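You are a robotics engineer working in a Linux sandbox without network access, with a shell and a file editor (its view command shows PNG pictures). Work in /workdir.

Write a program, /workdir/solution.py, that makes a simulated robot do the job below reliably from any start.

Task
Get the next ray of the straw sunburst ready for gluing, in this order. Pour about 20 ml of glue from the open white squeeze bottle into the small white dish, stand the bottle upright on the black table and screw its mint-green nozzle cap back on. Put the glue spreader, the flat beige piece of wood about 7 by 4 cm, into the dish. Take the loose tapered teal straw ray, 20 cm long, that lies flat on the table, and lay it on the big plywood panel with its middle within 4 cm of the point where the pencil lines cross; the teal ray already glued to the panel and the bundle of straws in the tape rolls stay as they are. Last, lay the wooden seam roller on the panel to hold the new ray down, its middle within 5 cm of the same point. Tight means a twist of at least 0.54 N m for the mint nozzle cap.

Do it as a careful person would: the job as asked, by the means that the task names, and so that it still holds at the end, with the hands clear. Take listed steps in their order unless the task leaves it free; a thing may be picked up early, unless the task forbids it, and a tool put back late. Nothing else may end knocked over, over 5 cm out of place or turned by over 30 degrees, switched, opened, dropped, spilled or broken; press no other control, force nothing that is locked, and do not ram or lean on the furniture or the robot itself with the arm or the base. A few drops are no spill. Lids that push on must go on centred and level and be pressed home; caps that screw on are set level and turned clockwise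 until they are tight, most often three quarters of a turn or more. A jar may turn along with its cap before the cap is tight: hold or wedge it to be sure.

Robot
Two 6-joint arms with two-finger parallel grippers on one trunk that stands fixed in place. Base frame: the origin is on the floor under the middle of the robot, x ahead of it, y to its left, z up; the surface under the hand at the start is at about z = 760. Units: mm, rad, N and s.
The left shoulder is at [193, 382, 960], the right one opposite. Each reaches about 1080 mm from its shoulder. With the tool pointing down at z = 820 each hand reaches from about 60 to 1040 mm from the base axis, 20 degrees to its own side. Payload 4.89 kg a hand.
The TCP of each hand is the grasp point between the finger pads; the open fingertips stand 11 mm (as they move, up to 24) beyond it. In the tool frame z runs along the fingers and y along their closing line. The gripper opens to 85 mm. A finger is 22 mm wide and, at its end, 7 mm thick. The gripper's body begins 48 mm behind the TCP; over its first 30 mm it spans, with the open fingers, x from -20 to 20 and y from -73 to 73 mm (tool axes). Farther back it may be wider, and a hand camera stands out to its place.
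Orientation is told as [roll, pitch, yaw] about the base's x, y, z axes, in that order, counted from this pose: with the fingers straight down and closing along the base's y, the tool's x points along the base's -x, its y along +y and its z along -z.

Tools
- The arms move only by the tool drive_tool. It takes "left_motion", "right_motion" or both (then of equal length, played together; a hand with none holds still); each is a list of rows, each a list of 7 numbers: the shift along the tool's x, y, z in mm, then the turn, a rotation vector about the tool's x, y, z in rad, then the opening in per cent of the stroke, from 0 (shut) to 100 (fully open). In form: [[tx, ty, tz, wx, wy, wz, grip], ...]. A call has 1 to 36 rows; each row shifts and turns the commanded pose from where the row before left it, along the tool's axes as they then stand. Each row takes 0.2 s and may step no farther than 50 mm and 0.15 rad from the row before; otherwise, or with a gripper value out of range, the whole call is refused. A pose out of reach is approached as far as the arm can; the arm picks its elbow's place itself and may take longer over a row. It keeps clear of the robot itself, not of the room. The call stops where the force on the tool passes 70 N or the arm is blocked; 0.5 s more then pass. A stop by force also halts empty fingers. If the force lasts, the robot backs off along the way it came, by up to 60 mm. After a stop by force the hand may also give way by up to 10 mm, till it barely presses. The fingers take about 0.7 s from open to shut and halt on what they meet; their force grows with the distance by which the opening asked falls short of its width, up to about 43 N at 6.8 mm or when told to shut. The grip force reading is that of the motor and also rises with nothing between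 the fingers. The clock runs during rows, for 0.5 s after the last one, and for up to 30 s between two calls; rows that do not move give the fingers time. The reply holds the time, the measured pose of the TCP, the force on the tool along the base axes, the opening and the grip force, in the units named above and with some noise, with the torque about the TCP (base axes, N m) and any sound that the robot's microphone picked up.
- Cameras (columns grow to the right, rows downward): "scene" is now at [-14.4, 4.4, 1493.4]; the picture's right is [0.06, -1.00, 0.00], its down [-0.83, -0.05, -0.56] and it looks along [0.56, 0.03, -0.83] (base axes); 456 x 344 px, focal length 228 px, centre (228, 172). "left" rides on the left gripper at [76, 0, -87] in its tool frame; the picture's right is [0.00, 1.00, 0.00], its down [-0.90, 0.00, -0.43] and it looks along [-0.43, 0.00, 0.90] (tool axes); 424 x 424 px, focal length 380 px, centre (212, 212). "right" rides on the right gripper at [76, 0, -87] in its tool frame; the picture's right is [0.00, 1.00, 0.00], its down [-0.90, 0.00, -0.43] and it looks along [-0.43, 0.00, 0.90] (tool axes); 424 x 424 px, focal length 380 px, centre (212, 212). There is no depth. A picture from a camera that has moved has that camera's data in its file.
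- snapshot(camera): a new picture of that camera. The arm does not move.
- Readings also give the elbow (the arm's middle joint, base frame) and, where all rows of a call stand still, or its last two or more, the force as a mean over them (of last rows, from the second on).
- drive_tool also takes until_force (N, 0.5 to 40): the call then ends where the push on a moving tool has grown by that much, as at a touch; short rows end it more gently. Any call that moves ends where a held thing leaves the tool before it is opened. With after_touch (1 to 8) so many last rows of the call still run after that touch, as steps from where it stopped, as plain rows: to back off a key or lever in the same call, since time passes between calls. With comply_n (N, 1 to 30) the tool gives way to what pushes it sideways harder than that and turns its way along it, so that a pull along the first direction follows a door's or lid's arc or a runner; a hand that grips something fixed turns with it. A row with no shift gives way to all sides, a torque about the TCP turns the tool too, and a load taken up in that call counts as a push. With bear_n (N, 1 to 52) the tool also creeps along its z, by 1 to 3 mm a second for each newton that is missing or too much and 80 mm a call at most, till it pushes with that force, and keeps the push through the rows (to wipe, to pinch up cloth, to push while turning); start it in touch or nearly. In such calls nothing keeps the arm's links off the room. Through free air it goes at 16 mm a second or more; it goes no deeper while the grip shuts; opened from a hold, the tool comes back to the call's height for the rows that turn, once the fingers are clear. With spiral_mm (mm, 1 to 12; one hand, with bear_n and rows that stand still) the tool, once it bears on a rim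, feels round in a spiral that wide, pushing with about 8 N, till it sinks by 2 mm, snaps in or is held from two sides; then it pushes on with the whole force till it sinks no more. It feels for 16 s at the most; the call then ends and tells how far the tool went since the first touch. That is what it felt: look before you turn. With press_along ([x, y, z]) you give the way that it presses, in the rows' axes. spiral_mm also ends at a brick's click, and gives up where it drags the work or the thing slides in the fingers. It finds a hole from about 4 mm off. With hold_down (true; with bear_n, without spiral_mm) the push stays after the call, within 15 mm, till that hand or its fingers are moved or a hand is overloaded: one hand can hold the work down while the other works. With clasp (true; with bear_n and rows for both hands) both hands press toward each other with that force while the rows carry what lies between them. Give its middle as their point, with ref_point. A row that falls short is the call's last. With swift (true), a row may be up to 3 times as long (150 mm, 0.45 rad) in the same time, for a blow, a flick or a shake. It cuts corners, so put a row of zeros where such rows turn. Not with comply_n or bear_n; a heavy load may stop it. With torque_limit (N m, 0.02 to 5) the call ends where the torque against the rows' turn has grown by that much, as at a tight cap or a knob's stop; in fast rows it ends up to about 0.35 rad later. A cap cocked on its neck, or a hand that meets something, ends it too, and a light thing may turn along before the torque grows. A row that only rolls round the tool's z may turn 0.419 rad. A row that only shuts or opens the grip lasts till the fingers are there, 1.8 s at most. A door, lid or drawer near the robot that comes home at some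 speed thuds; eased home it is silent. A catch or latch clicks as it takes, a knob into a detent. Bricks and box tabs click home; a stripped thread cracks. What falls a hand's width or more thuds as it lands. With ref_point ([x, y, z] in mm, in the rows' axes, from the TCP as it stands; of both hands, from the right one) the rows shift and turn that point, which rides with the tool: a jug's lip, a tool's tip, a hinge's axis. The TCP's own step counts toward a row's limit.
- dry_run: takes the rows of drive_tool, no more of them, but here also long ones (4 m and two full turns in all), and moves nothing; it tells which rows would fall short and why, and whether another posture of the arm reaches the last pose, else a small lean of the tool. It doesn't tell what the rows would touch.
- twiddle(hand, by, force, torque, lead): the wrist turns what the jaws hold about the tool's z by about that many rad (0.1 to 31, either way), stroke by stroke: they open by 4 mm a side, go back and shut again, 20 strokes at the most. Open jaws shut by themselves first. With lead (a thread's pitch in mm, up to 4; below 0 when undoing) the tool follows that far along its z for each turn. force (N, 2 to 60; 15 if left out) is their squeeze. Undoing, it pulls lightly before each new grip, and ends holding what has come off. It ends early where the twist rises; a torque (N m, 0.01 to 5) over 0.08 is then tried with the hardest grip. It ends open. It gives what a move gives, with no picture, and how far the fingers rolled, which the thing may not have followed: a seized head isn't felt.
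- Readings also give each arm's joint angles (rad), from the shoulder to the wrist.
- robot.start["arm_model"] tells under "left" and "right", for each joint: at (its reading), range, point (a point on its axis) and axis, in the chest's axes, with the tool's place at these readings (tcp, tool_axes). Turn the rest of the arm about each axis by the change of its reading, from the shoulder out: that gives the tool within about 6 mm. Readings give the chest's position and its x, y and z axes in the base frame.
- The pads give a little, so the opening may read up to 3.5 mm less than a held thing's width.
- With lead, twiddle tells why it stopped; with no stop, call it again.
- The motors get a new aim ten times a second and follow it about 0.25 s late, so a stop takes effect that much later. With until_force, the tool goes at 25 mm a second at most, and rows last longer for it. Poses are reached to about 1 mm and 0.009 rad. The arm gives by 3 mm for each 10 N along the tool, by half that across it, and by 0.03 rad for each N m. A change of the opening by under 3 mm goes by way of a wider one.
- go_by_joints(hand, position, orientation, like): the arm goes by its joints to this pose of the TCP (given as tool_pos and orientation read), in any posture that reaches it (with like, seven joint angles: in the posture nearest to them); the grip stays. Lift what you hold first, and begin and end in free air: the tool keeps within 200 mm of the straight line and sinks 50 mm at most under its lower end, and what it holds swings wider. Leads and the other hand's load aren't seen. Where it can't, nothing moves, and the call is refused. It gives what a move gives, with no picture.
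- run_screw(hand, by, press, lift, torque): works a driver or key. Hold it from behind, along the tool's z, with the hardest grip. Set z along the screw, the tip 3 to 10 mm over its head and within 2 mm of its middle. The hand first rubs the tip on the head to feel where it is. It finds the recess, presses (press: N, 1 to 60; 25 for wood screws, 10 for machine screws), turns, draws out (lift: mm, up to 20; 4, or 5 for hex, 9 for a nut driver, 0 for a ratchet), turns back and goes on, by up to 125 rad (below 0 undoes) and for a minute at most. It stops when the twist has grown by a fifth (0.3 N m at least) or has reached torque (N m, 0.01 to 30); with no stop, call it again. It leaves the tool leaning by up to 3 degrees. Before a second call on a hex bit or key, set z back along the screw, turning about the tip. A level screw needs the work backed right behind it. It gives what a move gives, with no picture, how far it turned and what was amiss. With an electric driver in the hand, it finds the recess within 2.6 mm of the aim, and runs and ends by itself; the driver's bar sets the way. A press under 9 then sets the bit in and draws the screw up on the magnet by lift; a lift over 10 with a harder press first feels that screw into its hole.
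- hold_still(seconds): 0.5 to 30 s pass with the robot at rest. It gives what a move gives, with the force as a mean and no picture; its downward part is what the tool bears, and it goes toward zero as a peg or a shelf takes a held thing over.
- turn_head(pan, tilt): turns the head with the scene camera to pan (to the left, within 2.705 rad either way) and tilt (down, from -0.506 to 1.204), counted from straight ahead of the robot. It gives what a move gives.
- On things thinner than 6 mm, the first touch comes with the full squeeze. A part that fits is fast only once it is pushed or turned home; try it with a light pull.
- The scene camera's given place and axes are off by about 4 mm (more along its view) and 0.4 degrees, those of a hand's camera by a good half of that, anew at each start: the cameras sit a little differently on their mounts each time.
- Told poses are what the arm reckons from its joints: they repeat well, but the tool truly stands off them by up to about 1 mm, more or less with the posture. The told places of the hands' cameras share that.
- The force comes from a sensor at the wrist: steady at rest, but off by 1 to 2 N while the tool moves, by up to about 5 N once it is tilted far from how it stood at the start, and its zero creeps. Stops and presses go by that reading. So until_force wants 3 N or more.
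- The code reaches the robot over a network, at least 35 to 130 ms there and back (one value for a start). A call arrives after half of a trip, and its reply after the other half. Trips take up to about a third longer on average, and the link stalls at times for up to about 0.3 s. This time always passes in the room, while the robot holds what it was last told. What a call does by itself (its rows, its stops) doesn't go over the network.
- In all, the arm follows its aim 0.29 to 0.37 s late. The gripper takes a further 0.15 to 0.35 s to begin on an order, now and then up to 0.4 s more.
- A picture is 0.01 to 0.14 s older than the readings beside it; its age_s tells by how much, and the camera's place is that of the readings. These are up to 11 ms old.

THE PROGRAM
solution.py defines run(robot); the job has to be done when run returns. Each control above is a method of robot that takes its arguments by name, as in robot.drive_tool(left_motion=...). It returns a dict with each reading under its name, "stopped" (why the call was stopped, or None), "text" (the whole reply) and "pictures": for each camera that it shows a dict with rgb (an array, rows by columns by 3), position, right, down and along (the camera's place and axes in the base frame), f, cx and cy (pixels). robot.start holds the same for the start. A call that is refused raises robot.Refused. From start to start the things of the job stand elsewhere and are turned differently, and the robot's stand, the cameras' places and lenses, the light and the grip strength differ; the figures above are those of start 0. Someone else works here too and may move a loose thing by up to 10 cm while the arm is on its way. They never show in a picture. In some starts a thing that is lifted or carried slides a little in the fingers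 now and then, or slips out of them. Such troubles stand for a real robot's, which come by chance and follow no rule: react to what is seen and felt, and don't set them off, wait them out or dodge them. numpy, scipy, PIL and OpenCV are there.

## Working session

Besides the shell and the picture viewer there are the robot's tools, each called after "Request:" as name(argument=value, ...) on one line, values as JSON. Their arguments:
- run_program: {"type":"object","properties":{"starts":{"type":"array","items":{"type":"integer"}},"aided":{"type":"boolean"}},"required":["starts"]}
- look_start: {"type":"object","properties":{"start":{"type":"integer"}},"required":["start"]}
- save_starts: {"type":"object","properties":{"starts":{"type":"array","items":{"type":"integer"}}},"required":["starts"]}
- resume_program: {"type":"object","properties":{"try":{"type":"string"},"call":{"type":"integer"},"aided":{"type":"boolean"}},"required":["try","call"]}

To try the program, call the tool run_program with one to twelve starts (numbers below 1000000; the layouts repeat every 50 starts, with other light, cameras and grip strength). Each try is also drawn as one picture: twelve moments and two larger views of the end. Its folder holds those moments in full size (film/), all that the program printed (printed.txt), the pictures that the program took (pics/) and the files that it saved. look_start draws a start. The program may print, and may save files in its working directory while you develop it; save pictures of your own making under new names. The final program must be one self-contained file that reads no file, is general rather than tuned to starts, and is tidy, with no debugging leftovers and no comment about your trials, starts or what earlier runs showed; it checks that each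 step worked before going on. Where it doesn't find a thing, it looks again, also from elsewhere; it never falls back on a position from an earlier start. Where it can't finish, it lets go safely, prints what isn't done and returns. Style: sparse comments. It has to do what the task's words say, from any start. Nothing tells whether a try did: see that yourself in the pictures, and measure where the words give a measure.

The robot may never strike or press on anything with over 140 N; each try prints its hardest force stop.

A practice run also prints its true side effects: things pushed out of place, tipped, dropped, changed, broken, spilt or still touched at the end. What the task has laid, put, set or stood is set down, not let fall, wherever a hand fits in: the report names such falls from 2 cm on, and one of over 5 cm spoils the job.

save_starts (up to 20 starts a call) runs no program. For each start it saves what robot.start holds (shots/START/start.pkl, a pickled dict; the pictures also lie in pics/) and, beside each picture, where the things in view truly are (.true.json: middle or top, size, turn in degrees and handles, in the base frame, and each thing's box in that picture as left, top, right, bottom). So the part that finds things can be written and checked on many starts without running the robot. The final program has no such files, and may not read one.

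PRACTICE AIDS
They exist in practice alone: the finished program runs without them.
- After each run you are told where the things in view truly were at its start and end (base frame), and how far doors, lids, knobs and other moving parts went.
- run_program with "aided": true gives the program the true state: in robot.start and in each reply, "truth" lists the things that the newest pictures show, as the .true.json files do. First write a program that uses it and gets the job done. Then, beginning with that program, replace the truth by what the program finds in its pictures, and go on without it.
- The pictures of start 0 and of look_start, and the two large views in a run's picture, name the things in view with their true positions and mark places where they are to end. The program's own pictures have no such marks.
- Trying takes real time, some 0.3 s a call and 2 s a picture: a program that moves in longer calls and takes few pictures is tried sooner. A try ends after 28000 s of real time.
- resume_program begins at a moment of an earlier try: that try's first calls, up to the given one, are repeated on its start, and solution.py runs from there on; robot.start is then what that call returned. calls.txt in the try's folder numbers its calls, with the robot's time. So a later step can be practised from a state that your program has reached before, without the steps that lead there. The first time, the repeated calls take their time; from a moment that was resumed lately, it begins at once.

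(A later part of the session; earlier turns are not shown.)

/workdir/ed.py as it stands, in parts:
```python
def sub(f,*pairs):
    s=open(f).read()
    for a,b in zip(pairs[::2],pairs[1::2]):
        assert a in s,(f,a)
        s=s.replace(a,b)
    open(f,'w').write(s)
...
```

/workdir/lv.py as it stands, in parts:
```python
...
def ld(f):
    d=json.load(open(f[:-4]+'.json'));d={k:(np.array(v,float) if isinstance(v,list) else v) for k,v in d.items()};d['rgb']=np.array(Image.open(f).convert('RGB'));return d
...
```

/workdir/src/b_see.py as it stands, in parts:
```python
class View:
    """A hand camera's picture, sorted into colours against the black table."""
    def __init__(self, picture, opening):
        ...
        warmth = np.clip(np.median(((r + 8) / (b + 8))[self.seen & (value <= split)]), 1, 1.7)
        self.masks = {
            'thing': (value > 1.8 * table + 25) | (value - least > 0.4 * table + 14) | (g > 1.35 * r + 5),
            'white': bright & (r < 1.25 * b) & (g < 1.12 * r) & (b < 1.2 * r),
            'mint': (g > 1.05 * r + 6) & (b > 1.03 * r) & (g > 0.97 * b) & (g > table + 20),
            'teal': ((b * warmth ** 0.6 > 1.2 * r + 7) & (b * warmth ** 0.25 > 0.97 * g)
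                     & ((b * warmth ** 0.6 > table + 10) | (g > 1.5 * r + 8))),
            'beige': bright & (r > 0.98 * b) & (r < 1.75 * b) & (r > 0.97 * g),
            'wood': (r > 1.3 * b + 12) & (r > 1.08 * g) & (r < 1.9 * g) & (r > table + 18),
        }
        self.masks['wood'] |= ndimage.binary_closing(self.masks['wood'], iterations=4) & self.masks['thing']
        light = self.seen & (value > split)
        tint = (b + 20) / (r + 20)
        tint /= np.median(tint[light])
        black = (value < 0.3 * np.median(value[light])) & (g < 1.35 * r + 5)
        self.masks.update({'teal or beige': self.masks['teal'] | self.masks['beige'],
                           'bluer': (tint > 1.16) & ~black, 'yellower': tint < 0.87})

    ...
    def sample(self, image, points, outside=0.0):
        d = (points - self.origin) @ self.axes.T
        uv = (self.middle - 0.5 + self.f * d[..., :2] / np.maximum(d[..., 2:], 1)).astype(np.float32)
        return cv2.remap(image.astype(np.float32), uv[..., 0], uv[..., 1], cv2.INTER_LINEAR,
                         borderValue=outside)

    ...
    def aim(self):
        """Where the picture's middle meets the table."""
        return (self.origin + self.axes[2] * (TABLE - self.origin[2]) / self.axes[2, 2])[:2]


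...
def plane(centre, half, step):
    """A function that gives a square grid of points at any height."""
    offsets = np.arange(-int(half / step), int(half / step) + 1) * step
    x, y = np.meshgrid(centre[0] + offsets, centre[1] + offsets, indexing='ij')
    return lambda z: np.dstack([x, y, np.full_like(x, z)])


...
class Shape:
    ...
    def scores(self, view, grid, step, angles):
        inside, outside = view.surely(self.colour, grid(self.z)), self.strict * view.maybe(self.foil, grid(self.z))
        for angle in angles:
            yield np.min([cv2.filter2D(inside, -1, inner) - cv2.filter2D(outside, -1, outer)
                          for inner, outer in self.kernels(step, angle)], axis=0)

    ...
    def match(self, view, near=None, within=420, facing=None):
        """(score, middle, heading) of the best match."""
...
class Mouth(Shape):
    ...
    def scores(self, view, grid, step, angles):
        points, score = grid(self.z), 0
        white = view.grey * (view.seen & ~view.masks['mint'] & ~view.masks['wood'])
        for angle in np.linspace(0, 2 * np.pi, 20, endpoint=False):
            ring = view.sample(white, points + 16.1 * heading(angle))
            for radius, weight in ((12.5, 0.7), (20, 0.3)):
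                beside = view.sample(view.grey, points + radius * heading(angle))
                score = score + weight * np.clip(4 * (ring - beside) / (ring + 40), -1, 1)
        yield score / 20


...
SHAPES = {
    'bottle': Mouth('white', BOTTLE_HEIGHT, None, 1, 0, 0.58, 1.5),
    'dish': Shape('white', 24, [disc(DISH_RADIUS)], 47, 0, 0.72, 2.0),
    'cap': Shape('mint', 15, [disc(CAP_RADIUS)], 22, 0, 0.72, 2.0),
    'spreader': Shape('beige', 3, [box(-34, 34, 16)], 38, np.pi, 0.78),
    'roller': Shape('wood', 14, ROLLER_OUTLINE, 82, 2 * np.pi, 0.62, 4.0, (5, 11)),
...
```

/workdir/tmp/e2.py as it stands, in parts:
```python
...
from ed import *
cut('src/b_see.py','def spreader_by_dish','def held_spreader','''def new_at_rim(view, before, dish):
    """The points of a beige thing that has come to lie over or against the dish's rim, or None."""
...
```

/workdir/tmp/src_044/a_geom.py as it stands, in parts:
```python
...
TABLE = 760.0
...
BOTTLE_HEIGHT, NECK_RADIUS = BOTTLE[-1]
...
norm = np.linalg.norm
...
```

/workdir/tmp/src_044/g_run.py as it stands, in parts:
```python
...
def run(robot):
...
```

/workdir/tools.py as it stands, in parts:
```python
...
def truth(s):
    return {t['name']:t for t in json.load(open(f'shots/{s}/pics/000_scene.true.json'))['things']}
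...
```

```bash
cd /workdir; cat src/c_hand.py src/e_glue.py
```

```text
class Link:
    """The robot and its newest readings."""

    def __init__(self, robot):
        self.robot, self.readings = robot, robot.start

    def call(self, control, **arguments):
        try:
            reply = getattr(self.robot, control)(**arguments)
        except self.robot.Refused as refusal:
            raise Trouble(f'{control} was refused: {refusal}')
        if 'left_tool_pos' in reply:
            self.readings = reply
        return reply

    def wait(self, seconds):
        return self.call('hold_still', seconds=seconds)


class Hand:
    def __init__(self, link, name):
        self.link, self.name = link, name
        self.asked = STROKE
        self.taken_at = self.width = None

    def read(self, what):
        return np.array(self.link.readings[f'{self.name}_{what}'], float)

    def pose(self):
        return self.read('tool_pos'), Rotation.from_euler('xyz', self.read('orientation')).as_matrix() @ FINGERS_DOWN

    def opening(self):
        return float(self.read('opening'))

    def motion(self, steps, opening):
        return {f'{self.name}_motion': [[*map(float, step), 100 * opening / STROKE] for step in steps]}

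    def drive(self, steps, **options):
        """Plays rows of six numbers; returns why the call was stopped, or None."""
        for first in range(0, len(steps), 36):
            reply = self.link.call('drive_tool', **self.motion(steps[first:first + 36], self.asked), **options)
            if reply['stopped']:
                if 'left the tool' in reply['stopped']:
                    self.taken_at = None
                return reply['stopped']
        if self.holds() and abs(self.opening() - self.width) > 3.5:
            self.width = self.opening()
            return 'the held thing slid in the fingers'
        return None

    def steps(self, way, step, angle):
        p, R = self.pose()
        steps = []
        for goal, facing in way:
            spin = Rotation.from_matrix(R.T @ facing).as_rotvec()
            count = max(1, int(np.ceil(max(norm(goal - p) / step, norm(spin) / angle))))
            for _ in range(count):
                steps.append([*R.T @ (goal - p) / count, *spin / count])
                R = R @ Rotation.from_rotvec(spin / count).as_matrix()
            p = goal
        return steps

    def go(self, *way, step=40.0, angle=0.12):
        """Straight moves through the poses."""
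        stopped = self.drive(self.steps(way, step, angle))
        if stopped or norm(self.pose()[0] - way[-1][0]) > 12:
            raise Trouble(f'the {self.name} hand did not get through: {stopped or "out of reach"}')

    def shift(self, by, step=30.0):
        p, R = self.pose()
        self.go((p + by, R), step=step)

    def feel(self, by, force=4.0, step=4.0):
        """Moves on until a touch; tells whether there was one."""
        p, R = self.pose()
        return bool(self.drive(self.steps([(p + by, R)], step, 0.1), until_force=force))

    def by_joints(self, p, R, count=None):
        """Poses on the way to p, R with all joints turning evenly."""
        if posture(self.name, p, R) is None:
            raise Trouble(f'the {self.name} hand cannot reach {p.round()}')
        start, end = np.delete(self.read('joint angles'), 2), posture(self.name, p, R)[0]
        count = count or int(max(np.max(abs(end - start) * [18, 18, 14, 9, 9, 8]), 1))
        return [pose_at(self.name, start + (end - start) * k / count) for k in range(1, count)]

    def travel(self, *way):
        """A move by the joints through free air, then straight on through further poses."""
        self.go(*self.by_joints(*way[0]), *way, step=48, angle=0.145)

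    def reaches(self, way):
        """Whether the open hand could go through the poses without meeting the robot itself."""
        steps = self.steps(self.by_joints(*way[0], 14) + way, 1000, np.pi)
        return f'{self.name} hand would fall short' not in self.link.call('dry_run', **self.motion(steps, STROKE))

    def rise(self, z):
        """Goes up to the height z, drawing in toward the shoulder where the reach runs out."""
        p, R = self.pose()
        if p[2] < z - 5:
            inward = heading(bearing(shoulder(self.name) - p))
            self.go((next((goal for goal in (at(p, z) + d * inward for d in range(0, 300, 15))
                           if margin(self.name, (goal, R)) > 0.1), at(p, z)), R))

    def grip(self, width):
        self.asked = width
        self.drive([np.zeros(6)])
        return self.opening()

    def take(self, least, most):
        """Shuts the fingers; tells whether they hold a thing of such a width."""
        self.width = self.grip(0)
        self.taken_at = self.pose() if least < self.width < most else None
        return self.holds()

    def holds(self):
        return self.taken_at is not None and self.opening() > 0.3

    def release(self, width):
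        self.taken_at = None
        self.grip(width)

    def twist(self, by, step, **options):
        count = max(1, int(np.ceil(abs(by) / step)))
        return self.drive([(0, 0, 0, 0, 0, by / count)] * count, **options)

    def look(self):
        return View(self.link.call('snapshot', camera=self.name)['pictures'][self.name], self.opening())


WANTED_ML = 20.0
GAUGE_BIAS_ML = 0.5  # the wall's shadow hides the edge of a low pool
TIGHT, TIGHT_ENOUGH = 0.78, 0.6
BELLY = 42.0
BOTTLE_GRIP = tool(0, deg(62)) @ turn('z', np.pi)
BOTTLE_LOAD = [(BOTTLE_GRIP.T @ (2, 0, z - BELLY), r) for z, r in ((20, 30), (70, 30), (130, 18))]
STEADYING_WAYS = deg(np.arange(-60, 120, 5))
CAP_GRIP = 26.0
CAP_SEATED, CAP_HOME = 138.0, 131.5  # its lower rim over the table: on the thread's start, and screwed down


def bottle_pose(foot, axes):
    """The left hand's pose for a bottle with that foot and those axes."""
    return foot + axes @ (-2, 0, BELLY), axes @ BOTTLE_GRIP


def side_ways(xy, side):
    """Headings for the left hand's side grip; its last joint cannot pass from one side to the other."""
    return list(bearing(xy - shoulder('left')[:2]) - side * deg(np.arange(30, 110 if side > 0 else 70, 5)))


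def side_way(xy, way):
    """The left hand's poses from above the bottle's mouth down to its belly."""
    p, R = bottle_pose(at(xy, TABLE), turn('z', way))
    back = p - 40 * heading(way)
    return [(back + 135 * UP, R), (back + 22 * UP, R), (p, R)]


def pour_pose(dish, way, tilt):
    """The bottle tilted toward the heading way, with its lip over the dish."""
    axes = turn('z', way) @ turn('y', tilt)
    height, radius = BOTTLE.T
    sag = np.max((BOTTLE_HEIGHT - height) * np.cos(tilt) + (radius - NECK_RADIUS) * np.sin(tilt))
    lip = at(dish, TABLE + DISH_HEIGHT + 15 + 25 * np.cos(tilt) ** 2 + sag) - 8 * heading(way)
    return bottle_pose(lip - axes @ (NECK_RADIUS, 0, BOTTLE_HEIGHT), axes)


def watch_pose(xy, way, distance, roll):
    """A hand's pose whose camera looks at the far wall of a dish."""
    R = tool(way, deg(25))
    along = R @ (-0.43, 0, 0.903)
    R = Rotation.from_rotvec(roll * along).as_matrix() @ R
    return at(xy, TABLE + 30) - distance * along - R @ CAMERA_AT, R


def steadying_way(xy, way):
    """The right hand's poses from above and behind the bottle to its belly."""
    R = tool(way, deg(55))
    p = at(xy, TABLE + 40) - 6 * R[:, 2]
    return [(p - 110 * heading(way) + 120 * UP, R), (p - 70 * heading(way) + 15 * UP, R), (p, R)]


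class Glue:
    """Pouring from the bottle, standing it and capping it."""

    def __init__(self, bench):
        self.bench, self.link, self.left, self.right = bench, bench.link, bench.left, bench.right
        self.ml_goal = None

    def side_cost(self, xy, way):
        return self.bench.strain(self.left, side_way(xy, way), but=['bottle'])

    def check_grip(self):
        """The held bottle's mouth comes into the hand's picture only once it has slid down."""
        if edge_across(self.left.look()) > 0.04:
            raise Trouble('the bottle slid in the fingers')

    def take_bottle(self):
        """Takes it in the pouring grip; where there is no room for that, moves it to a free place first."""
        bench, hand, blocked = self.bench, self.left, []
        for _ in range(6):
            xy = bench.find('bottle')[0]
            bench.take_turn('left')
            bench.map_tall_things()
            pouring = side_ways(xy, 1)
            way = cheapest(pouring + side_ways(xy, -1), lambda way: 30 * (way not in pouring) + self.side_cost(xy, way)
                           + 200 * any(abs(way - other) < 0.3 for other in blocked),
                           'reach the bottle', lambda way: hand.reaches(side_way(xy, way)))
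            spots = None if way in pouring else self.roomier_spots(xy)
            bench.approach(hand, *side_way(xy, way)[0])
            if not bench.spot('bottle', hand.look(), xy, 40) or norm(bench.places['bottle'][0] - xy) > 14:
                continue
            poses = side_way((bench.places['bottle'][0] + xy) / 2, way)
            if hand.drive(hand.steps(poses, 6, 0.1), until_force=8):
                blocked.append(way)
            elif hand.take(64, 75):
                hand.shift(30 * UP, step=10)
                self.check_grip()
                if spots is None:
                    return
                if not any(self.set_bottle(spot, -1) for spot in spots):
                    break
                continue
            hand.release(STROKE)
            hand.go(poses[0], step=18)
        raise Trouble('the bottle could not be gripped for pouring')

    def watch(self):
        """Sets the right camera on the dish; returns the dish's middle and content."""
        bench = self.bench
        options = list(itertools.product(deg([75, 60, 90]), (320, 370, 430, 500), deg(np.arange(-180, 180, 30))))
        for _ in range(5):
            xy = bench.places['dish'][0]
            option = cheapest(options, lambda option: 0.15 * option[1] + 30 * abs(option[0] - deg(75))
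                              + bench.strain(self.right, [watch_pose(xy, *option)]), 'see the dish')
            self.right.asked = STROKE
            bench.approach(self.right, *watch_pose(xy, *option))
            view = self.right.look()
            middle, ml = glue_in_dish(view, xy)
            if ml is not None:
                bench.places['dish'] = middle, 0.0
                return middle, ml
            if not bench.spot('dish', view, xy, 150) or norm(bench.places['dish'][0] - xy) < 10:
                options = [other for other in options if other[0] != option[0]] or options
        raise Trouble('the level in the dish could not be seen')

    def pour(self):
        bench, hand = self.bench, self.left
        if self.ml_goal is None:
            bench.find('dish')
        self.take_bottle()
        for _ in range(6):
            dish, ml = self.watch()
            self.ml_goal = self.ml_goal or ml + WANTED_ML + GAUGE_BIAS_ML
            if ml > self.ml_goal - 2:
                return self.stand_bottle()
            way = cheapest(deg(np.arange(-70, 30, 5)), lambda way: 20 * abs(way + deg(25)) + bench.strain(
                hand, [pour_pose(dish, way, tilt) for tilt in deg(np.arange(0, 101, 10))],
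                BOTTLE_LOAD, ['bottle', 'dish']), 'pour')
            bench.carry(hand, *pour_pose(dish, way, 0), BOTTLE_LOAD, ['bottle', 'dish'])
            self.check_grip()
            tilting = [pour_pose(dish, way, tilt) for tilt in deg(np.arange(0, 71, 10))]
            hand.go(*tilting, step=25, angle=0.09)
            try:
                enough = self.dose(dish, way)
            finally:
                hand.go(*tilting[::-1], step=25, angle=0.09)
            if enough:
                return self.stand_bottle()
        raise Trouble('the dish did not stay in its place')

    def dose(self, dish, way):
        """Tilts on in small steps till enough has run out; False if the dish is gone from its place."""
        hand, tilt = self.left, deg(80)

        def missing():
            for _ in range(2):
                middle, ml = glue_in_dish(self.right.look(), dish)
                if ml is not None and norm(middle - dish) < 6:
                    return self.ml_goal - ml
            return None

        for _ in range(6):
            self.check_grip()
            lack = [missing()]
            if lack[0] is None or lack[0] < 2:
                return lack[0] is not None
            while lack[-1] is not None and lack[-1] > 1 and tilt < deg(120):
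                if len(lack) < 4 or lack[-4] - lack[-1] < (2.5 if lack[-1] > 7 else 1.2):
                    tilt += deg(0.4)
                hand.go(pour_pose(dish, way, tilt), step=15, angle=0.06)
                lack.append(missing())
            hand.go(pour_pose(dish, way, tilt - deg(14)), step=25, angle=0.13)
            self.link.wait(7)
            tilt -= deg(0.8)
        raise Trouble('too little glue came out')

    def free_spots(self, hand, middle, depth):
        """The roomiest places for the bottle in a strip along the table's edge."""
        grid = plane(middle, 200, 4.0)(TABLE)
        room = self.bench.bare_room([self.bench.look_at(hand, middle)], grid)
        room *= (room > 40) & (abs(grid[..., 0] - middle[0]) < depth)
        return grid[(room > 0) & (room == ndimage.maximum_filter(room, 11))][:, :2]

    def roomier_spots(self, start):
        """Places with room for the grips from both sides, the best first."""
        def cost(xy):
            return sum(min(self.side_cost(xy, way) for way in side_ways(xy, side)) for side in (1, -1))

        spots = [xy for y in start[1] - np.array([230, 500])
                 for xy in self.free_spots(self.left, np.array([self.bench.edge + 130, y]), 35)]
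        return sorted(spots, key=cost)

    def stand_bottle(self):
        """Stands it near the front edge, where the other hand can hold it."""
        for y in self.bench.panel[0][1] - np.array([0, 200, 400]):
            spots = self.free_spots(self.right, np.array([self.bench.edge + 48, y]), 6)
            for xy in sorted(spots, key=lambda xy: -xy[1]):
                if min(self.steadying_cost(xy, way) for way in STEADYING_WAYS) < 60 and self.set_bottle(xy, 1):
                    return
        raise Trouble('there is no room to stand the bottle')

    def set_bottle(self, xy, side):
        """Sets it down at xy; False if the hand has no room there."""
        hand = self.bench.take_turn('left')
        cost, way = min((self.side_cost(xy, way), way) for way in side_ways(xy, side))
        poses = side_way(xy, way)
        p, R = poses[-1]
        if cost > 60 or not hand.reaches([(p + 35 * UP, R), (p - 8 * UP, R), *poses[-2::-1]]):
            return False
        self.bench.carry(hand, p + 35 * UP, R, BOTTLE_LOAD, ['bottle'])
        if not hand.feel(-50 * UP, step=3) or hand.pose()[0][2] > p[2] + 6.5:
            raise Trouble('the bottle did not come down on the bare table')
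        self.bench.places['bottle'] = xy, 0.0
        hand.release(STROKE)
        hand.go(*poses[-2::-1], step=18)
        return True

    def steadying_cost(self, xy, way):
        poses = steadying_way(xy, way)
        camera = poses[-1][0] + poses[-1][1] @ CAMERA_AT
        return self.bench.strain(self.right, poses, but=['bottle']) + max(camera[0] + 25 - self.bench.edge, 0) \
            + 20 * abs(way - bearing(xy - shoulder('right')[:2]))

    def cap_yaw(self, xy, roll):
        """The yaw at which the left hand, pointing down over xy, has its last joint at roll."""
        return roll - posture('left', at(xy, TABLE + 160), tool(0))[0][5]

    def see_neck(self, xy):
        return self.bench.places['bottle'][0] if self.bench.spot('bottle', self.left.look(), xy, 40) else None

    def steady_bottle(self):
        """The right hand holds the standing bottle; returns its way there."""
        bench = self.bench
        for attempt in range(5):
            xy = (bench.find('bottle') if attempt else bench.places['bottle'])[0]
            bench.map_tall_things()
            way = cheapest(STEADYING_WAYS, lambda way: self.steadying_cost(xy, way), 'hold the bottle')
            poses = steadying_way(xy, way)
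            bench.take_turn('right').asked = STROKE
            bench.approach(self.right, *poses[0])
            self.right.go(poses[1], step=25)
            bench.approach(self.left, at(xy, TABLE + BOTTLE_HEIGHT + 45), tool(self.cap_yaw(xy, np.pi / 2)))
            now = self.see_neck(xy)
            if now is not None and norm(now - xy) < 12:
                self.right.go(*steadying_way(now, way)[1:], step=15)
                if self.right.take(64, 75):
                    # Views from opposite sides cancel the camera's own error.
                    first = self.see_neck(now)
                    self.left.twist(np.pi, 0.3)
                    second = self.see_neck(now)
                    if first is not None and second is not None:
                        bench.places['bottle'] = (first + second) / 2, 0.0
                        return poses
                self.right.release(STROKE)
            self.right.go(*poses[1::-1], step=25)
        raise Trouble('the bottle could not be held')

    def take_cap(self):
        bench, hand = self.bench, self.left
        for attempt in range(5):
            xy = (bench.find('cap', hand) if attempt or 'cap' not in bench.places else bench.places['cap'])[0]
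            yaw = cheapest(self.cap_yaw(xy, deg(np.arange(150, -60, -15))), lambda yaw: bench.strain(
                hand, [(at(xy, TABLE + CAP_GRIP), tool(yaw - back)) for back in (0, np.pi / 4, np.pi / 2)],
                but=['cap']), 'reach the cap')
            R = tool(yaw - np.pi / 2)
            bench.approach(hand, at(xy, TABLE + 95), R)
            if bench.spot('cap', hand.look(), xy, 40) and norm(bench.places['cap'][0] - xy) < 12:
                p = at((bench.places['cap'][0] + xy) / 2, TABLE + CAP_GRIP)
                hand.asked = 66
                hand.go((p + 20 * UP, R))
                if not hand.feel(-20 * UP):
                    # A first pinch at right angles centres the cap both ways.
                    hand.grip(39)
                    hand.grip(62)
                    hand.go((p, tool(yaw)))
                    if hand.take(38, 46):
                        return
                hand.release(66)
                hand.shift(70 * UP)
        raise Trouble('the cap could not be gripped')

    def screw_on(self):
        bench, hand = self.bench, self.left
        neck, taken_at = bench.places['bottle'][0], hand.taken_at
        grip = taken_at[0][2] - TABLE
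        above = TABLE + BOTTLE_HEIGHT + grip + 25
        hand.go((at(taken_at[0], above), taken_at[1]), step=25)
        bench.carry(hand, at(neck, above), tool(self.cap_yaw(neck, 2.7)), (), ['bottle', 'cap'])
        slack = self.link.wait(0.5)['left_torque'][2]

        def rim():
            return hand.pose()[0][2] - grip - TABLE

        hand.feel(-50 * UP, step=2)
        if rim() > CAP_SEATED + 3:
            hand.drive(np.zeros((3, 6)), bear_n=6, spiral_mm=5)
        if not hand.holds() or rim() > CAP_SEATED + 3:
            hand.shift(25 * UP)
            raise Trouble('the cap did not go over the neck')
        hand.taken_at = None
        for _ in range(5):
            if hand.twist(hand.read('joint angles')[6] + 2.7, 0.12, bear_n=5, torque_limit=0.3):
                break
            hand.grip(52)
            hand.twist(-5.4, 0.4)
            hand.grip(0)
        if rim() > CAP_HOME + 2:
            self.link.call('twiddle', hand='left', by=-4 * np.pi, force=40, lead=-3)
            if hand.take(38, 46) and not hand.feel(30 * UP, force=12):
                hand.taken_at = taken_at
            raise Trouble('the cap did not go down its thread')
        torques = []
        while len(torques) < 15:
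            torques.append(self.link.wait(0.5)['left_torque'][2] - slack)
            if torques[-1] >= TIGHT:
                break
            hand.twist(0.04, 0.02)
        if max(torques) < TIGHT_ENOUGH:
            raise Trouble('the cap did not get tight')

    def cap_bottle(self):
        poses = self.steady_bottle()
        self.take_cap()
        self.screw_on()
        self.left.release(60)
        self.left.shift(80 * UP)
        del self.bench.places['cap']
        self.right.release(STROKE)
        self.right.go(*poses[1::-1], step=20)
```

```bash
cd /workdir; cat src/f_flat.py src/g_run.py
```

```text
HOVER = 120.0
OVERHANG = 42.0
EDGE_REACH = (-170.0, -95.0)  # the stretch of the table's edge where the right hand can lie flat
SPREADER_ROOM = [box(-38, 38, 20), box(-14, 14, 43)]  # with the open fingers beside it
RELEASE_HEIGHT = 23.0  # of the spreader's top; the fingertips stay just out of the glue


class Pinch:
    """How a flat thing is gripped from above."""

    def __init__(self, along, height, gap, opening, widths, length, rolls):
        self.along, self.height, self.gap, self.opening = along, height, gap, opening
        self.widths, self.rolls = widths, deg(rolls)
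        self.load = [((x, 0, 15), 15) for x in np.linspace(-length, length, 4)]

    def pose(self, xy, angle, flip, lean, roll):
        R = tool(angle + flip, lean, roll)
        point = at(xy, TABLE + self.height) + self.along * heading(angle)
        return point + R[:, 2] * (TABLE + tip_depth(R, self.opening) - point[2]) / R[2, 2], R


PINCHES = {'spreader': Pinch(0, 2, 0.3, 48, (27, 36), 30, [0]),
           'roller': Pinch(-8, 13, 1.5, 42, (17, 29), 75, [0, 7, -7, 14, -14])}


def ray_pose(point, angle, roll):
    """The right hand with its pads on the ray's faces; at a right angle of roll the ray lies flat."""
    R = tool(angle, deg(20), -roll)
    return point - 17 * R[:, 2], R


def ray_press(xy, angle):
    """Where to press on the ray to slide it over the table."""
    return at(xy, TABLE) - 25 * heading(angle)


def drag(hand, start, end, spin=0.0):
    """Presses the shut fingertips on a flat thing at start and slides it to end, turning it by spin."""
    R = hand.pose()[1]
    hand.asked = 0
    hand.go((start + 45 * UP, R), step=15)
    hand.feel(-35 * UP)
    hand.drive(hand.steps([(at(end, hand.pose()[0][2]), turn('z', spin) @ R)], 7, 0.05), bear_n=4)
    hand.shift(25 * UP, step=12)


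class Layout:
    """The spreader, the ray and the roller."""

    def __init__(self, bench):
        self.bench = bench
        self.cross = self.laid = self.dish_view = None
        self.pushed_from = []

    def plan_pinch(self, name, goals, failed):
        """The hand, its tilt and the goal that leave most room and tilt least."""
        bench, pinch = self.bench, PINCHES[name]

        @functools.cache
        def strain(hand, tilt, goal):
            p, R = pinch.pose(*(bench.places[name] if goal is None else goals[goal]), *tilt)
            return bench.strain(hand, [(p, R), (p + 45 * UP, R), (p - HOVER * R[:, 2], R)],
                                but=['dish'] if goal is not None else [])

        def cost(option):
            hand, tilt, goal = option
            start = strain(hand, tilt, None) + 60 * abs(tilt[1]) + 250 * abs(tilt[2]) + 15 * (hand is bench.right)
            start += 40 * sum((hand, tilt) == grip and norm(xy - bench.places[name][0]) < 15 for xy, grip in failed)
            return start + strain(hand, tilt, goal) + 0.1 * goal if np.isfinite(start) else start

        tilts = itertools.product((0, np.pi), deg([0, 12, -12, 24, -24, 36, -36]), pinch.rolls)
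        hand, tilt, goal = cheapest(list(itertools.product(bench.hands.values(), tilts, range(len(goals)))),
                                    cost, f'move the {name}')
        return hand, tilt, goals[goal]

    def pick_up(self, name, goals):
        """Pinches a flat thing from above; returns the hand, its tilt and the goal."""
        bench, pinch, failed = self.bench, PINCHES[name], []
        for _ in range(5):
            xy, angle = bench.find(name)
            bench.map_tall_things()
            hand, tilt, goal = self.plan_pinch(name, goals, failed)
            failed.append((xy, (hand, tilt)))
            p, R = pinch.pose(xy, angle, *tilt)
            bench.take_turn(hand.name).asked = STROKE
            bench.approach(hand, p - HOVER * R[:, 2], R)
            score, now, facing = bench.match(name, hand.look(), xy, 36, angle)
            if abs(tilt[1]) > deg(15):
                # A slanting view tells little about the place along the thing.
                along = heading(facing)[:2]
                now = now + np.clip((xy - now) @ along, -28, 28) * along
            if score < 0.8 * SHAPES[name].enough or norm(now - xy) > 15 or abs(facing - angle) > deg(10):
                continue
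            p, R = pinch.pose(now, facing, *tilt)
            hand.asked = pinch.opening
            hand.go((p + 35 * UP, R))
            hand.feel(-50 * UP)
            if -3.5 < hand.pose()[0][2] - p[2] < PANEL_TOP - TABLE + 3.5:
                hand.shift((pinch.gap + max(tip_depth(R, pinch.widths[0]) - tip_depth(R, pinch.opening), 0)) * UP)
                if hand.take(*pinch.widths):
                    hand.shift(42 * UP, step=12)
                    return hand, tilt, goal
                hand.release(pinch.opening)
            hand.go((p + 45 * UP, R), (p - HOVER * R[:, 2], R))
        raise Trouble(f'the {name} could not be picked up')

    @contextlib.contextmanager
    def following(self, hand, name):
        """Moves a held thing's known place along with the hand, in case it slips out on the way."""
        (xy, angle), (p0, R0) = self.bench.places[name], hand.pose()
        try:
            yield
        finally:
            p, R = hand.pose()
            self.bench.places[name] = (p + R @ R0.T @ (at(xy, TABLE) - p0))[:2], bearing(R @ R0.T @ heading(angle))

    def bring(self, name, goals):
        """Picks a flat thing up and holds it over one of the goals; returns the hand and that goal."""
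        hand, tilt, goal = self.pick_up(name, goals)
        p, R = PINCHES[name].pose(*goal, *tilt)
        with self.following(hand, name):
            self.bench.carry(hand, p + 45 * UP, R, PINCHES[name].load, ['dish'] if name == 'spreader' else [])
        return hand, goal

    def leave(self, hand, name, goal):
        if not hand.holds():
            raise Trouble(f'the {name} slipped out')
        self.bench.places[name] = goal
        hand.release(PINCHES[name].opening - 4)
        p, R = hand.pose()
        hand.go((p + 45 * UP, R), (p + 45 * UP - 70 * R[:, 2], R), step=20)

    def push_spreader(self, strokes, height):
        """Moves the shut fingertips, so high over the table, along the best of the strokes (start, end, cost)."""
        bench, hand = self.bench, self.bench.take_turn('left')
        bench.map_tall_things()
        options = [(at(start, TABLE + fingertip(0)), at(end, TABLE + fingertip(0)), tool(bearing(end - start) + yaw),
                    cost + 25 * sum(norm(start - other) < 25 for other in self.pushed_from))
                   for start, end, cost in strokes for yaw in deg([90, -90, 0, 180])]
        start, end, R, _ = cheapest(options, lambda option: option[3] + bench.strain(
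            hand, [(p, option[2]) for p in option[:2]], but=['dish']), 'push the spreader')
        self.pushed_from.append(start[:2])
        hand.asked = 0
        bench.approach(hand, start + HOVER * UP, R)
        hand.go((start + 45 * UP, R), step=15)
        if hand.feel(-50 * UP) and hand.pose()[0][2] < start[2] + 3:
            hand.shift(height * UP)
            hand.feel(end - start, force=5, step=5)
            bench.places['spreader'] = (hand.pose()[0] + 0.35 * (end - start))[:2], 0.0
        hand.shift(45 * UP + 0.05 * (start - end), step=12)

    def spreader_in_dish(self):
        """Whether it lies in the dish, after pushing it in or away where it is on or by the rim."""
        bench = self.bench
        for _ in range(6):
            dish, last = bench.places['dish'][0], bench.places['spreader'][0]
            view = bench.look_at(bench.take_turn('left'), dish)
            dish = bench.places['dish'][0] if bench.spot('dish', view, dish, 120) else dish
            if norm(last - dish) > 30 and bench.spot('spreader', view, last, 100):
                points, angle = bench.places['spreader']
                if min(distance_to(part, points, angle, dish) for part in SPREADER_ROOM) > DISH_RADIUS:
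                    return False
            else:
                points = new_at_rim(view, self.dish_view, dish)
                if points is None:
                    return norm(last - dish) < DISH_RADIUS + 15
            offsets = np.atleast_2d(points) - dish
            out = heading(bearing(offsets.mean(0)))[:2]
            across = np.array([-out[1], out[0]])
            only_end_juts = (offsets @ out).max() < 72 and 15 < np.ptp(offsets @ across) < 46
            if only_end_juts:
                self.push_spreader([(dish + 88 * out, dish + 38 * out, 0)], DISH_HEIGHT + 3)
                continue
            middle = dish + max(offsets.mean(0) @ out, DISH_RADIUS + 21) * out
            grid = plane(middle, 160, 4.0)(TABLE)
            cramped = np.maximum(40 - bench.bare_room([view], grid), 0)
            self.push_spreader([(middle - 55 * way, middle + 25 * way,
                                 2 * look_up(cramped, grid, middle + np.outer([50, 75, 100], way)).sum())
                                for way in (across, -across)], 0.7)
        raise Trouble('the spreader could not be got clear of the rim')

    def place_spreader(self):
        bench = self.bench
        if self.dish_view is not None and 'spreader' in bench.places and self.spreader_in_dish():
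            return
        dish = bench.find('dish')[0]
        self.dish_view = self.dish_view or bench.look_at(bench.take_turn('left'), dish)
        hand, goal = self.bring('spreader', [(dish, angle) for angle in deg(np.arange(0, 360, 30))])
        # Rim and spreader are measured in one picture, so the camera's own error drops out.
        view, (p, R) = hand.look(), hand.pose()
        angle, top = bearing(-R[:, 0]), at(dish, TABLE + 3.7 + p[2] - hand.taken_at[0][2])
        middle, share = fit_rim(view, dish, angle + np.pi, 3)
        if share < 0.55:
            raise Trouble('the dish is gone from its place')
        hand.shift(at(middle - held_spreader(view, top, angle), TABLE + RELEASE_HEIGHT - top[2]), step=8)
        self.leave(hand, 'spreader', goal)
        if not self.spreader_in_dish():
            raise Trouble('the spreader does not lie in the dish')

    def find_cross(self):
        """Finds the pencil cross, the glued ray and a place for the new ray beside it."""
        bench = self.bench
        for swing in (0, 1, -1):
            view = bench.look_at(bench.nearer_hand(bench.panel[0]), bench.panel[0], 200, swing)
            cross = pencil_cross(view, *bench.panel)
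            if cross is not None:
                break
        else:
            cross = bench.panel[0]
        grid = plane(cross, 70, 2.0)(PANEL_TOP)
        glued = (grid[view.surely('bluer', grid) > 0.5][:, :2] - cross).sum(0)
        angle = wrap(2 * bench.panel[1]) / 2
        aside = heading(angle + np.pi / 2)[:2]
        self.cross, bench.glued = cross, (cross, bearing(glued))
        self.laid = cross - 17 * np.copysign(1, aside @ glued) * aside, angle

    def clear_ray(self):
        """Lays the roller aside if it lies on the ray or in its way to the table's edge."""
        bench = self.bench
        for _ in range(4):
            roller, ray = bench.find('roller'), bench.find('ray')
            tip = ray[0] + 100 * heading(ray[1])[:2]
            line = np.linspace(tip, (bench.edge, np.clip(ray[0][1], *EDGE_REACH)), 30)
            if min(distance_to(part, *roller, line).min() for part in ROLLER_OUTLINE) > 25:
                return
            views = [bench.look_at(bench.right, ray[0] + shift) for shift in ((60, -100), (150, 120))]
            grid = plane(ray[0] + (100, 0), 300, 4.0)(TABLE)
            room, spots = bench.bare_room(views, grid), []
            for xy, angle in itertools.product(grid[::4, ::4, :2].reshape(-1, 2), deg(np.arange(0, 180, 22.5))):
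                body = xy + np.linspace(-72, 72, 7)[:, None] * heading(angle)[:2]
                free = look_up(room, grid, body).min()
                if free > 28 and body[:, 0].min() > bench.edge + 110 and norm(body[:, None] - line, axis=2).min() > 70:
                    spots.append((0.1 * norm(xy - bench.panel[0]) - min(free, 45), xy, angle))
            spots.sort(key=lambda spot: spot[0])
            hand, goal = self.bring('roller', [(xy, a + flip) for _, xy, a in spots[:15] for flip in (0, np.pi)])
            hand.feel(-55 * UP, force=3.5)
            self.leave(hand, 'roller', goal)
        raise Trouble('the roller could not be moved off the ray')

    def slide_ray_out(self):
        """Slides the ray till its wide end juts over the table's edge; returns its place."""
        bench, hand = self.bench, self.bench.right
        xy, angle = bench.places['ray']
        for _ in range(6):
            angle = wrap(angle)
            bench.take_turn('right').asked = STROKE
            bench.approach(hand, ray_press(xy, angle) + HOVER * UP, tool(np.clip(angle, -1, 2)))
            score, now, facing = bench.match('ray', hand.look(), xy, 30, angle)
            if score < 0.7 * SHAPES['ray'].enough or norm(now - xy) > 25:
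                xy, angle = bench.find('ray')
                continue
            lane = np.clip(now[1], *EDGE_REACH)
            if abs(now[0] - 100 - bench.edge + OVERHANG) < 8 and abs(now[1] - lane) < 15 and abs(facing) < deg(5):
                return now, facing
            spin = np.clip(deg(1) - facing, -1, 1)
            angle = facing + spin
            xy = np.array([bench.edge - OVERHANG + 100, lane]) if abs(angle) < 0.1 else now
            drag(hand, ray_press(now, facing), ray_press(xy, angle), spin)
            bench.places['ray'] = xy, angle
        raise Trouble("the ray could not be slid to the table's edge")

    def move_ray(self):
        """Takes the ray by its jutting end and lays it on the panel."""
        bench, hand = self.bench, self.bench.right
        xy, angle = bench.places['ray'] = self.slide_ray_out()
        point = at(xy, TABLE) - 84 * heading(angle)
        p, R = ray_pose(point, angle, deg(90))
        hand.asked = 30
        hand.travel((p - 42 * R[:, 2] + 130 * UP, R))
        hand.go((p - 42 * R[:, 2], R), step=25)
        hand.go((p, R), step=14)
        if not hand.take(0.3, 3):
            raise Trouble('the ray was not gripped')
        with self.following(hand, 'ray'):
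            # On edge, the ray carries its own weight without bending.
            hand.go(*(ray_pose(point + 6 * UP, angle, roll) for roll in deg([80, 65, 50, 35, 20, 8])), angle=0.07)
            hand.shift(55 * UP, step=10)
            middle, angle = self.laid
            point = at(middle, PANEL_TOP) - 84 * heading(angle)
            p, R = ray_pose(point + 50 * UP, angle, deg(8))
            bench.map_tall_things()
            bench.carry(hand, p, R, [(R.T @ (point + 50 * UP + u * heading(angle) - p), 8) for u in (60, 120, 180)])
            if not hand.holds():
                raise Trouble('the ray slipped out')
            hand.go(ray_pose(point + 22 * UP, angle, deg(25)), step=10, angle=0.07)
            hand.feel(-25 * UP, force=3.5, step=3)
        hand.release(14)
        hand.shift(-50 * hand.pose()[1][:, 2], step=10)

    def slide_ray_home(self, xy, angle, offset):
        """Presses on the ray so far from its middle and slides it to the cross, clear of the glued one's smear."""
        bench, start = self.bench, at(xy, PANEL_TOP) + offset * heading(angle)

        def end(middle, spin):
            return at(middle, PANEL_TOP) + offset * heading(angle + spin)

        def rubbing(option):
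            swept = np.array([start + t * (end(*option) - start)
                              + np.outer(np.arange(-100, 101, 5) - offset, heading(angle + t * option[1]))
                              for t in np.linspace(0, 1, 40)])
            return (distance_to(GLUED_OUTLINE, *bench.glued, swept) < 14).sum() + 10 * abs(option[1])

        middles = [self.cross + 23 * heading(a)[:2] for a in deg(np.arange(0, 360, 30))]
        middle, spin = cheapest(list(itertools.product(middles, deg(np.arange(-60, 61, 15)))), rubbing, 'slide it')
        bench.map_tall_things()
        way = [(start + fingertip(0) * UP, angle), (end(middle, spin) + fingertip(0) * UP, angle + spin)]
        hand, flip = cheapest(list(itertools.product(bench.hands.values(), (0, np.pi))), lambda option: bench.strain(
            option[0], [(p, tool(yaw + option[1])) for p, yaw in way]), 'press on the ray')
        bench.take_turn(hand.name).asked = 0
        bench.approach(hand, start + HOVER * UP, tool(angle + flip))
        drag(hand, start, end(middle, spin), spin)
        bench.places['ray'] = middle, angle + spin

    def lay_ray(self):
        bench = self.bench
        if self.cross is None:
            self.find_cross()
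        for _ in range(6):
            xy, angle = bench.find('ray')
            if norm(xy - self.cross) < 35:
                self.laid = xy, angle
                return
            offsets = np.arange(-95, 55, 5)
            inside = bench.over_panel(xy, angle, offsets)
            if inside.max() > 0:
                self.slide_ray_home(xy, angle, offsets[np.argmax(20 * np.minimum(inside, 15) - abs(offsets + 25))])
            else:
                self.clear_ray()
                self.move_ray()
        raise Trouble('the ray does not lie at the cross')

    def lay_roller(self):
        xy, angle = self.laid
        along = heading(angle)[:2]
        middle = xy + ((self.cross - xy) @ along) * along
        hand, goal = self.bring('roller', [(middle, angle), (middle, angle + np.pi)])
        hand.feel(-55 * UP, force=3.5)
        self.leave(hand, 'roller', goal)
        score, xy, _ = ROLLER_ON_PANEL.match(self.bench.look_at(hand, self.cross, 200), middle, 45)
        if score < ROLLER_ON_PANEL.enough or norm(xy - self.cross) > 42:
            raise Trouble('the roller does not lie at the cross')


def attempt(bench, step, times=4):
    """Tries a step anew after trouble; tells whether it got done."""
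    for _ in range(times):
        try:
            step()
            return True
        except Trouble as trouble:
            print(f'Trouble: {trouble}.')
            bench.let_go()
    return False


def run(robot):
    bench = Bench(robot)
    glue, layout = Glue(bench), Layout(bench)
    steps = [('look over the table', bench.survey),
             ("find the table's edge", bench.feel_edge),
             ('pour the glue and stand the bottle', glue.pour),
             ('screw the cap on', glue.cap_bottle),
             ('put the spreader in the dish', layout.place_spreader),
             ('lay the ray', layout.lay_ray),
             ('lay the roller on the ray', layout.lay_roller)]
    for index, (_, step) in enumerate(steps):
        if not attempt(bench, step):
            print('Not done: ' + '; '.join(name for name, _ in steps[index:]) + '.')
            return
    print('All done.')
```

```bash
cd /workdir; cat > mq1.py <<'E'
from lv import *
ims=[]
for k in (191,198,200,206,209,211,219,221,227,230,233,240,242,248,255,257,380,387,389,391,397,400,402,406):
    d=ld(f'runs/044_start421/pics/{k}_left.png');v=View(d,85)
    s,xy,_=SHAPES['bottle'].match(v,np.array([500.,215]),40)
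    w=v.masks['wood'].copy();m=v.masks['mint'].copy()
    v.masks['wood']=w&False
    s2,xy2,_=SHAPES['bottle'].match(v,np.array([500.,215]),40)
    print(k,d['position'],'%.2f'%s,xy,'%.2f'%s2,xy2)
    if k in (198,200,206,209,211,380,387,389):
        P=plane(xy2,30,.25)(TABLE+BOTTLE_HEIGHT)
        im=np.dstack([v.sample(v.rgb[...,c],P) for c in range(3)]).astype(np.uint8)
        im2=im.copy();im2[v.sample(w,P)>.5]=(255,0,0);im2[v.sample(m,P)>.5]=(0,255,0)
        ims.append(np.vstack([im,im2]))
Image.fromarray(np.hstack(ims)).save('tmp.png')
E
python3 mq1.py; ls runs | tail -60 | tr '\n' ' '; ls runs/044_start421; cat tools.py | head -60
```

```text
191 [ 489.8  139.2 1039.7] 0.49 [502.5 212. ] 0.66 [503.  211.5]
198 [ 389.   265.1 1178. ] 0.21 [469.  215.5] 0.67 [501.5 211.5]
200 [ 509.8  338.2 1177. ] 0.57 [499.5 211. ] 0.71 [501.5 211.5]
206 [ 486.1  135.4 1036.8] 0.60 [502.  211.5] 0.67 [503.  211.5]
209 [ 486.   135.7 1036.9] 0.53 [503.  211.5] 0.66 [503.5 211.5]
211 [ 511.   285.  1037.7] 0.68 [501. 212.] 0.69 [501. 212.]
219 [ 387.1  264.8 1176.9] 0.27 [501.  212.5] 0.67 [502.5 210.5]
221 [ 509.9  336.6 1177. ] 0.56 [500. 211.] 0.71 [501.5 211. ]
227 [ 488.5  136.8 1037.6] 0.59 [502. 212.] 0.68 [503.  211.5]
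230 [ 488.3  136.9 1037.6] 0.53 [502.  212.5] 0.67 [502. 212.]
233 [ 512.8  286.1 1038. ] 0.69 [500.  212.5] 0.70 [499.5 212.5]
240 [ 386.9  265.7 1177.7] 0.29 [500.5 213. ] 0.68 [501. 212.]
242 [ 508.4  336.4 1177.5] 0.54 [499. 211.] 0.70 [501.5 211.5]
248 [ 486.7  136.6 1037.9] 0.45 [501.5 213. ] 0.67 [502. 212.]
255 [ 384.8  265.2 1176.2] 0.18 [500.  251.5] 0.68 [501.5 212. ]
257 [ 508.1  335.  1177.5] 0.56 [499.5 212. ] 0.70 [501.5 211.5]
380 [ 484.1  139.7 1038.6] 0.47 [498.5 215.5] 0.67 [500.5 214.5]
387 [ 384.1  267.3 1177.1] 0.30 [498.5 215.5] 0.67 [499.  214.5]
389 [ 505.4  338.9 1177.7] 0.53 [498.5 214. ] 0.72 [499. 214.]
391 [ 406.5  126.8 1175.7] 0.65 [499.5 214. ] 0.69 [499.5 214.5]
397 [ 485.8  138.7 1039.7] 0.60 [499.5 215. ] 0.69 [500. 215.]
400 [ 485.6  139.1 1039.7] 0.56 [497.5 216.5] 0.70 [499. 216.]
402 [ 510.6  288.5 1039.4] 0.65 [497. 216.] 0.69 [496.5 216. ]
406 [481.9 296.4 942. ] 0.00 [456.5 171.5] 0.00 [456.5 171.5]
030_start133 030_start140 030_start147 030_start262 031_start103 031_start116 031_start129 031_start142 032_start109 032_start120 032_start126 032_start135 033_start0 033_start1 033_start3 033_start6 034_start0 034_start1 034_start3 034_start6 035_start0 035_start1 035_start3 035_start6 036_start311 036_start315 036_start317 036_start318 036_start323 036_start328 036_start330 036_start332 037_start328 038_start328 038_start336 038_start337 038_start339 039_start330 040_start343 040_start344 040_start345 040_start348 040_start349 040_start378 041_start348 042_start348 043_start0 043_start1 043_start3 043_start6 044_start402 044_start407 044_start410 044_start412 044_start419 044_start421 044_start426 044_start429 044_start435 044_start446 calls.txt
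film
film.png
pics
printed.txt
solution.py
import pickle,json,numpy as np,cv2
from PIL import Image
def load(s): return pickle.load(open(f'shots/{s}/start.pkl','rb'))
def truth(s):
    return {t['name']:t for t in json.load(open(f'shots/{s}/pics/000_scene.true.json'))['things']}
def sheet(ims,cols,path,scale=1):
    ims=[cv2.resize(np.ascontiguousarray(i),None,fx=scale,fy=scale,interpolation=cv2.INTER_CUBIC) if scale!=1 else i for i in ims]
    h=max(i.shape[0] for i in ims);w=max(i.shape[1] for i in ims)
    rows=(len(ims)+cols-1)//cols
    o=np.zeros((rows*h,cols*w,3),np.uint8)
    for k,i in enumerate(ims):
        if i.ndim==2:i=np.dstack([i]*3)
        o[k//cols*h:k//cols*h+i.shape[0],k%cols*w:k%cols*w+i.shape[1]]=i
    Image.fromarray(o).save(path)
import glob,os
def rp(run,name):
    f=glob.glob(f'runs/{run}*/pics/{name}*.png')[0]
    d=json.load(open(f[:-4]+'.json'));d={k:(np.array(v,float) if isinstance(v,list) else v) for k,v in d.items()}
    d['rgb']=np.array(Image.open(f).convert('RGB'));return d
def pics(run,cam=''):
    return [os.path.basename(f)[:-4] for f in sorted(glob.glob(f'runs/{run}*/pics/*{cam}.png'))]
def proj(p,X):
    d=np.asarray(X,float)-p['position'];z=d@p['along']
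    return np.stack([p['cx']+p['f']*(d@p['right'])/z,p['cy']+p['f']*(d@p['down'])/z],-1)
def unproj(p,u,v,z):
    d=p['along']+np.multiply.outer((np.asarray(u)-p['cx'])/p['f'],p['right'])+np.multiply.outer((np.asarray(v)-p['cy'])/p['f'],p['down'])
    return p['position']+d*((z-p['position'][2])/d[...,2])[...,None]
def rect(p,c,z,half,res):
    g=np.arange(-half,half,res)+res/2
    X,Y=np.meshgrid(c[0]-g,c[1]-g,indexing='ij')
    uv=proj(p,np.stack([X,Y,0*X+z],-1)).astype(np.float32)-.5
    return cv2.remap(p['rgb'],uv[...,0],uv[...,1],cv2.INTER_CUBIC)
def stretch(im,lo=120):
    return np.clip((im.astype(float)-lo)*255/(255-lo),0,255).astype(np.uint8)
```

View /workdir/tmp.png

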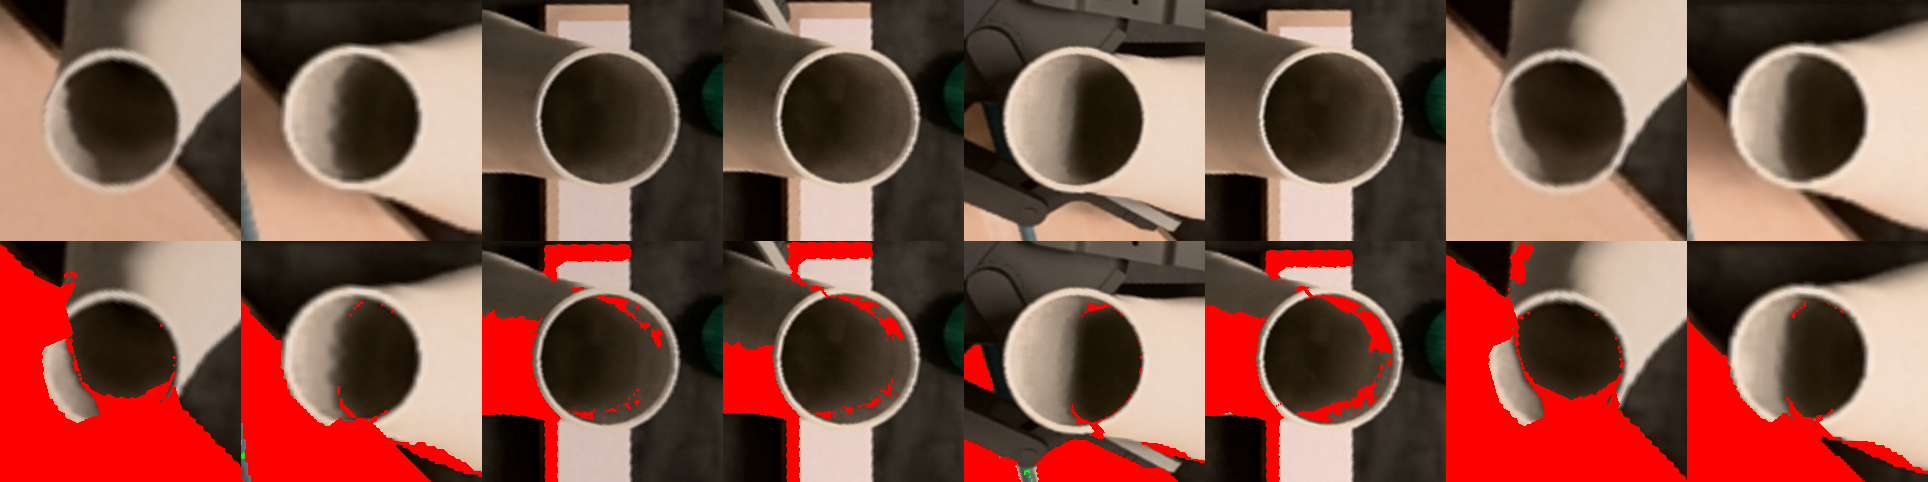

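```bash
cd /workdir; python3 - <<'E'
from ed import *
sub('src/b_see.py',"""            'wood': (r > 1.3 * b + 12) & (r > 1.08 * g) & (r < 1.9 * g) & (r > table + 18),
""","""            'wood': (r > 1.3 * b + 12) & (r > 1.08 * g) & (r < 1.9 * g) & (r > table + 18),
            'brown': (r > 1.3 * warmth * b + 12) & (r > 1.08 * g),
""")
sub('src/b_see.py',"~view.masks['mint'] & ~view.masks['wood'])","~view.masks['mint'] & ~view.masks['brown'])")
E
./mk.sh; cat > mq2.py <<'E'
from lv import *
import multiprocessing as mp,re
cv2.setNumThreads(1)
T=truth(0);
def job(run):
    s=int(run.split('start')[1]);t=truth(s%50)
    b=[np.array(x.get('middle',x.get('top')))[:2] for n,x in t.items() if 'bottle' in n][0]
    fs=[f for f in sorted(glob.glob(run+'/pics/*.png')) if 'scene' not in f and '/000_' not in f][:5]
    out=[]
    for f in fs:
        d=ld(f);v=View(d,85);sh=SHAPES['bottle']
        grid=plane(v.aim(),330,1.5)
        sc=ndimage.gaussian_filter(next(sh.scores(v,grid,1.5,[0])),.7)
        near=norm(grid(0)[...,:2]-b,axis=2)<25
        k=np.unravel_index(np.where(near,-1,sc).argmax(),sc.shape)
        out.append((sc[near].max() if near.any() else 0,sc[k],grid(0)[k][:2]))
    w=max(out,key=lambda o:o[1])
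    return '%s true %.2f false %.2f at %s'%(run,max(o[0] for o in out),w[1],w[2])
if __name__=='__main__':
    print(list(T))
    runs={r.split('start')[1]:r for r in sorted(glob.glob('runs/0[234]*_start*')) if len(glob.glob(r+'/pics/*'))>30}
    runs=sorted(runs.values())[-44:]
    with mp.Pool(2) as p:
        for l in p.imap(job,runs):print(l,flush=True)
E
time timeout 280 python3 mq2.py; python3 rq8.py | awk '{print $1,$(NF-2),$(NF-3)}' | tr '\n' ';'
```

```text
['white glue bottle', 'white glue dish', 'black work table', 'veneer glue spreader', 'cut teal ray', 'pencilled plywood panel', 'wooden seam roller', 'veneer slip', 'press platen', 'seam roller wheel', 'small hammer']
191 0.65 1039.7];198 0.67 ];200 0.71 ];206 0.67 1036.8];209 0.66 1036.9];211 0.69 1037.7];219 0.67 1176.9];221 [501.5 0.71;227 0.68 1037.6];230 [501.5 0.67;233 0.70 ];240 0.68 1177.7];242 0.70 1177.5];248 0.67 1037.9];255 [501.5 0.68;257 0.70 1177.5];380 0.67 1038.6];387 0.67 1177.1];389 0.72 1177.7];391 0.69 1175.7];397 0.69 1039.7];400 0.70 1039.7];402 [496.5 0.69;406 0.00 ];multiprocessing.pool.RemoteTraceback: 
"""
Traceback (most recent call last):
  File "/workdir/mq2.py", line 7, in job
    b=[np.array(x.get('middle',x.get('top')))[:2] for n,x in t.items() if 'bottle' in n][0]
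       ~~~~~~~~~~~~~~~~~~~~~~~~~~~~~~~~~~~~~~^^^^
IndexError: too many indices for array: array is 0-dimensional, but 1 were indexed
"""

The above exception was the direct cause of the following exception:

Traceback (most recent call last):
  File "/workdir/mq2.py", line 24, in <module>
    for l in p.imap(job,runs):print(l,flush=True)
             ~~~~~~^^^^^^^^^^
IndexError: too many indices for array: array is 0-dimensional, but 1 were indexed

real	0m0.693s
user	0m0.803s
sys	0m0.084s
```

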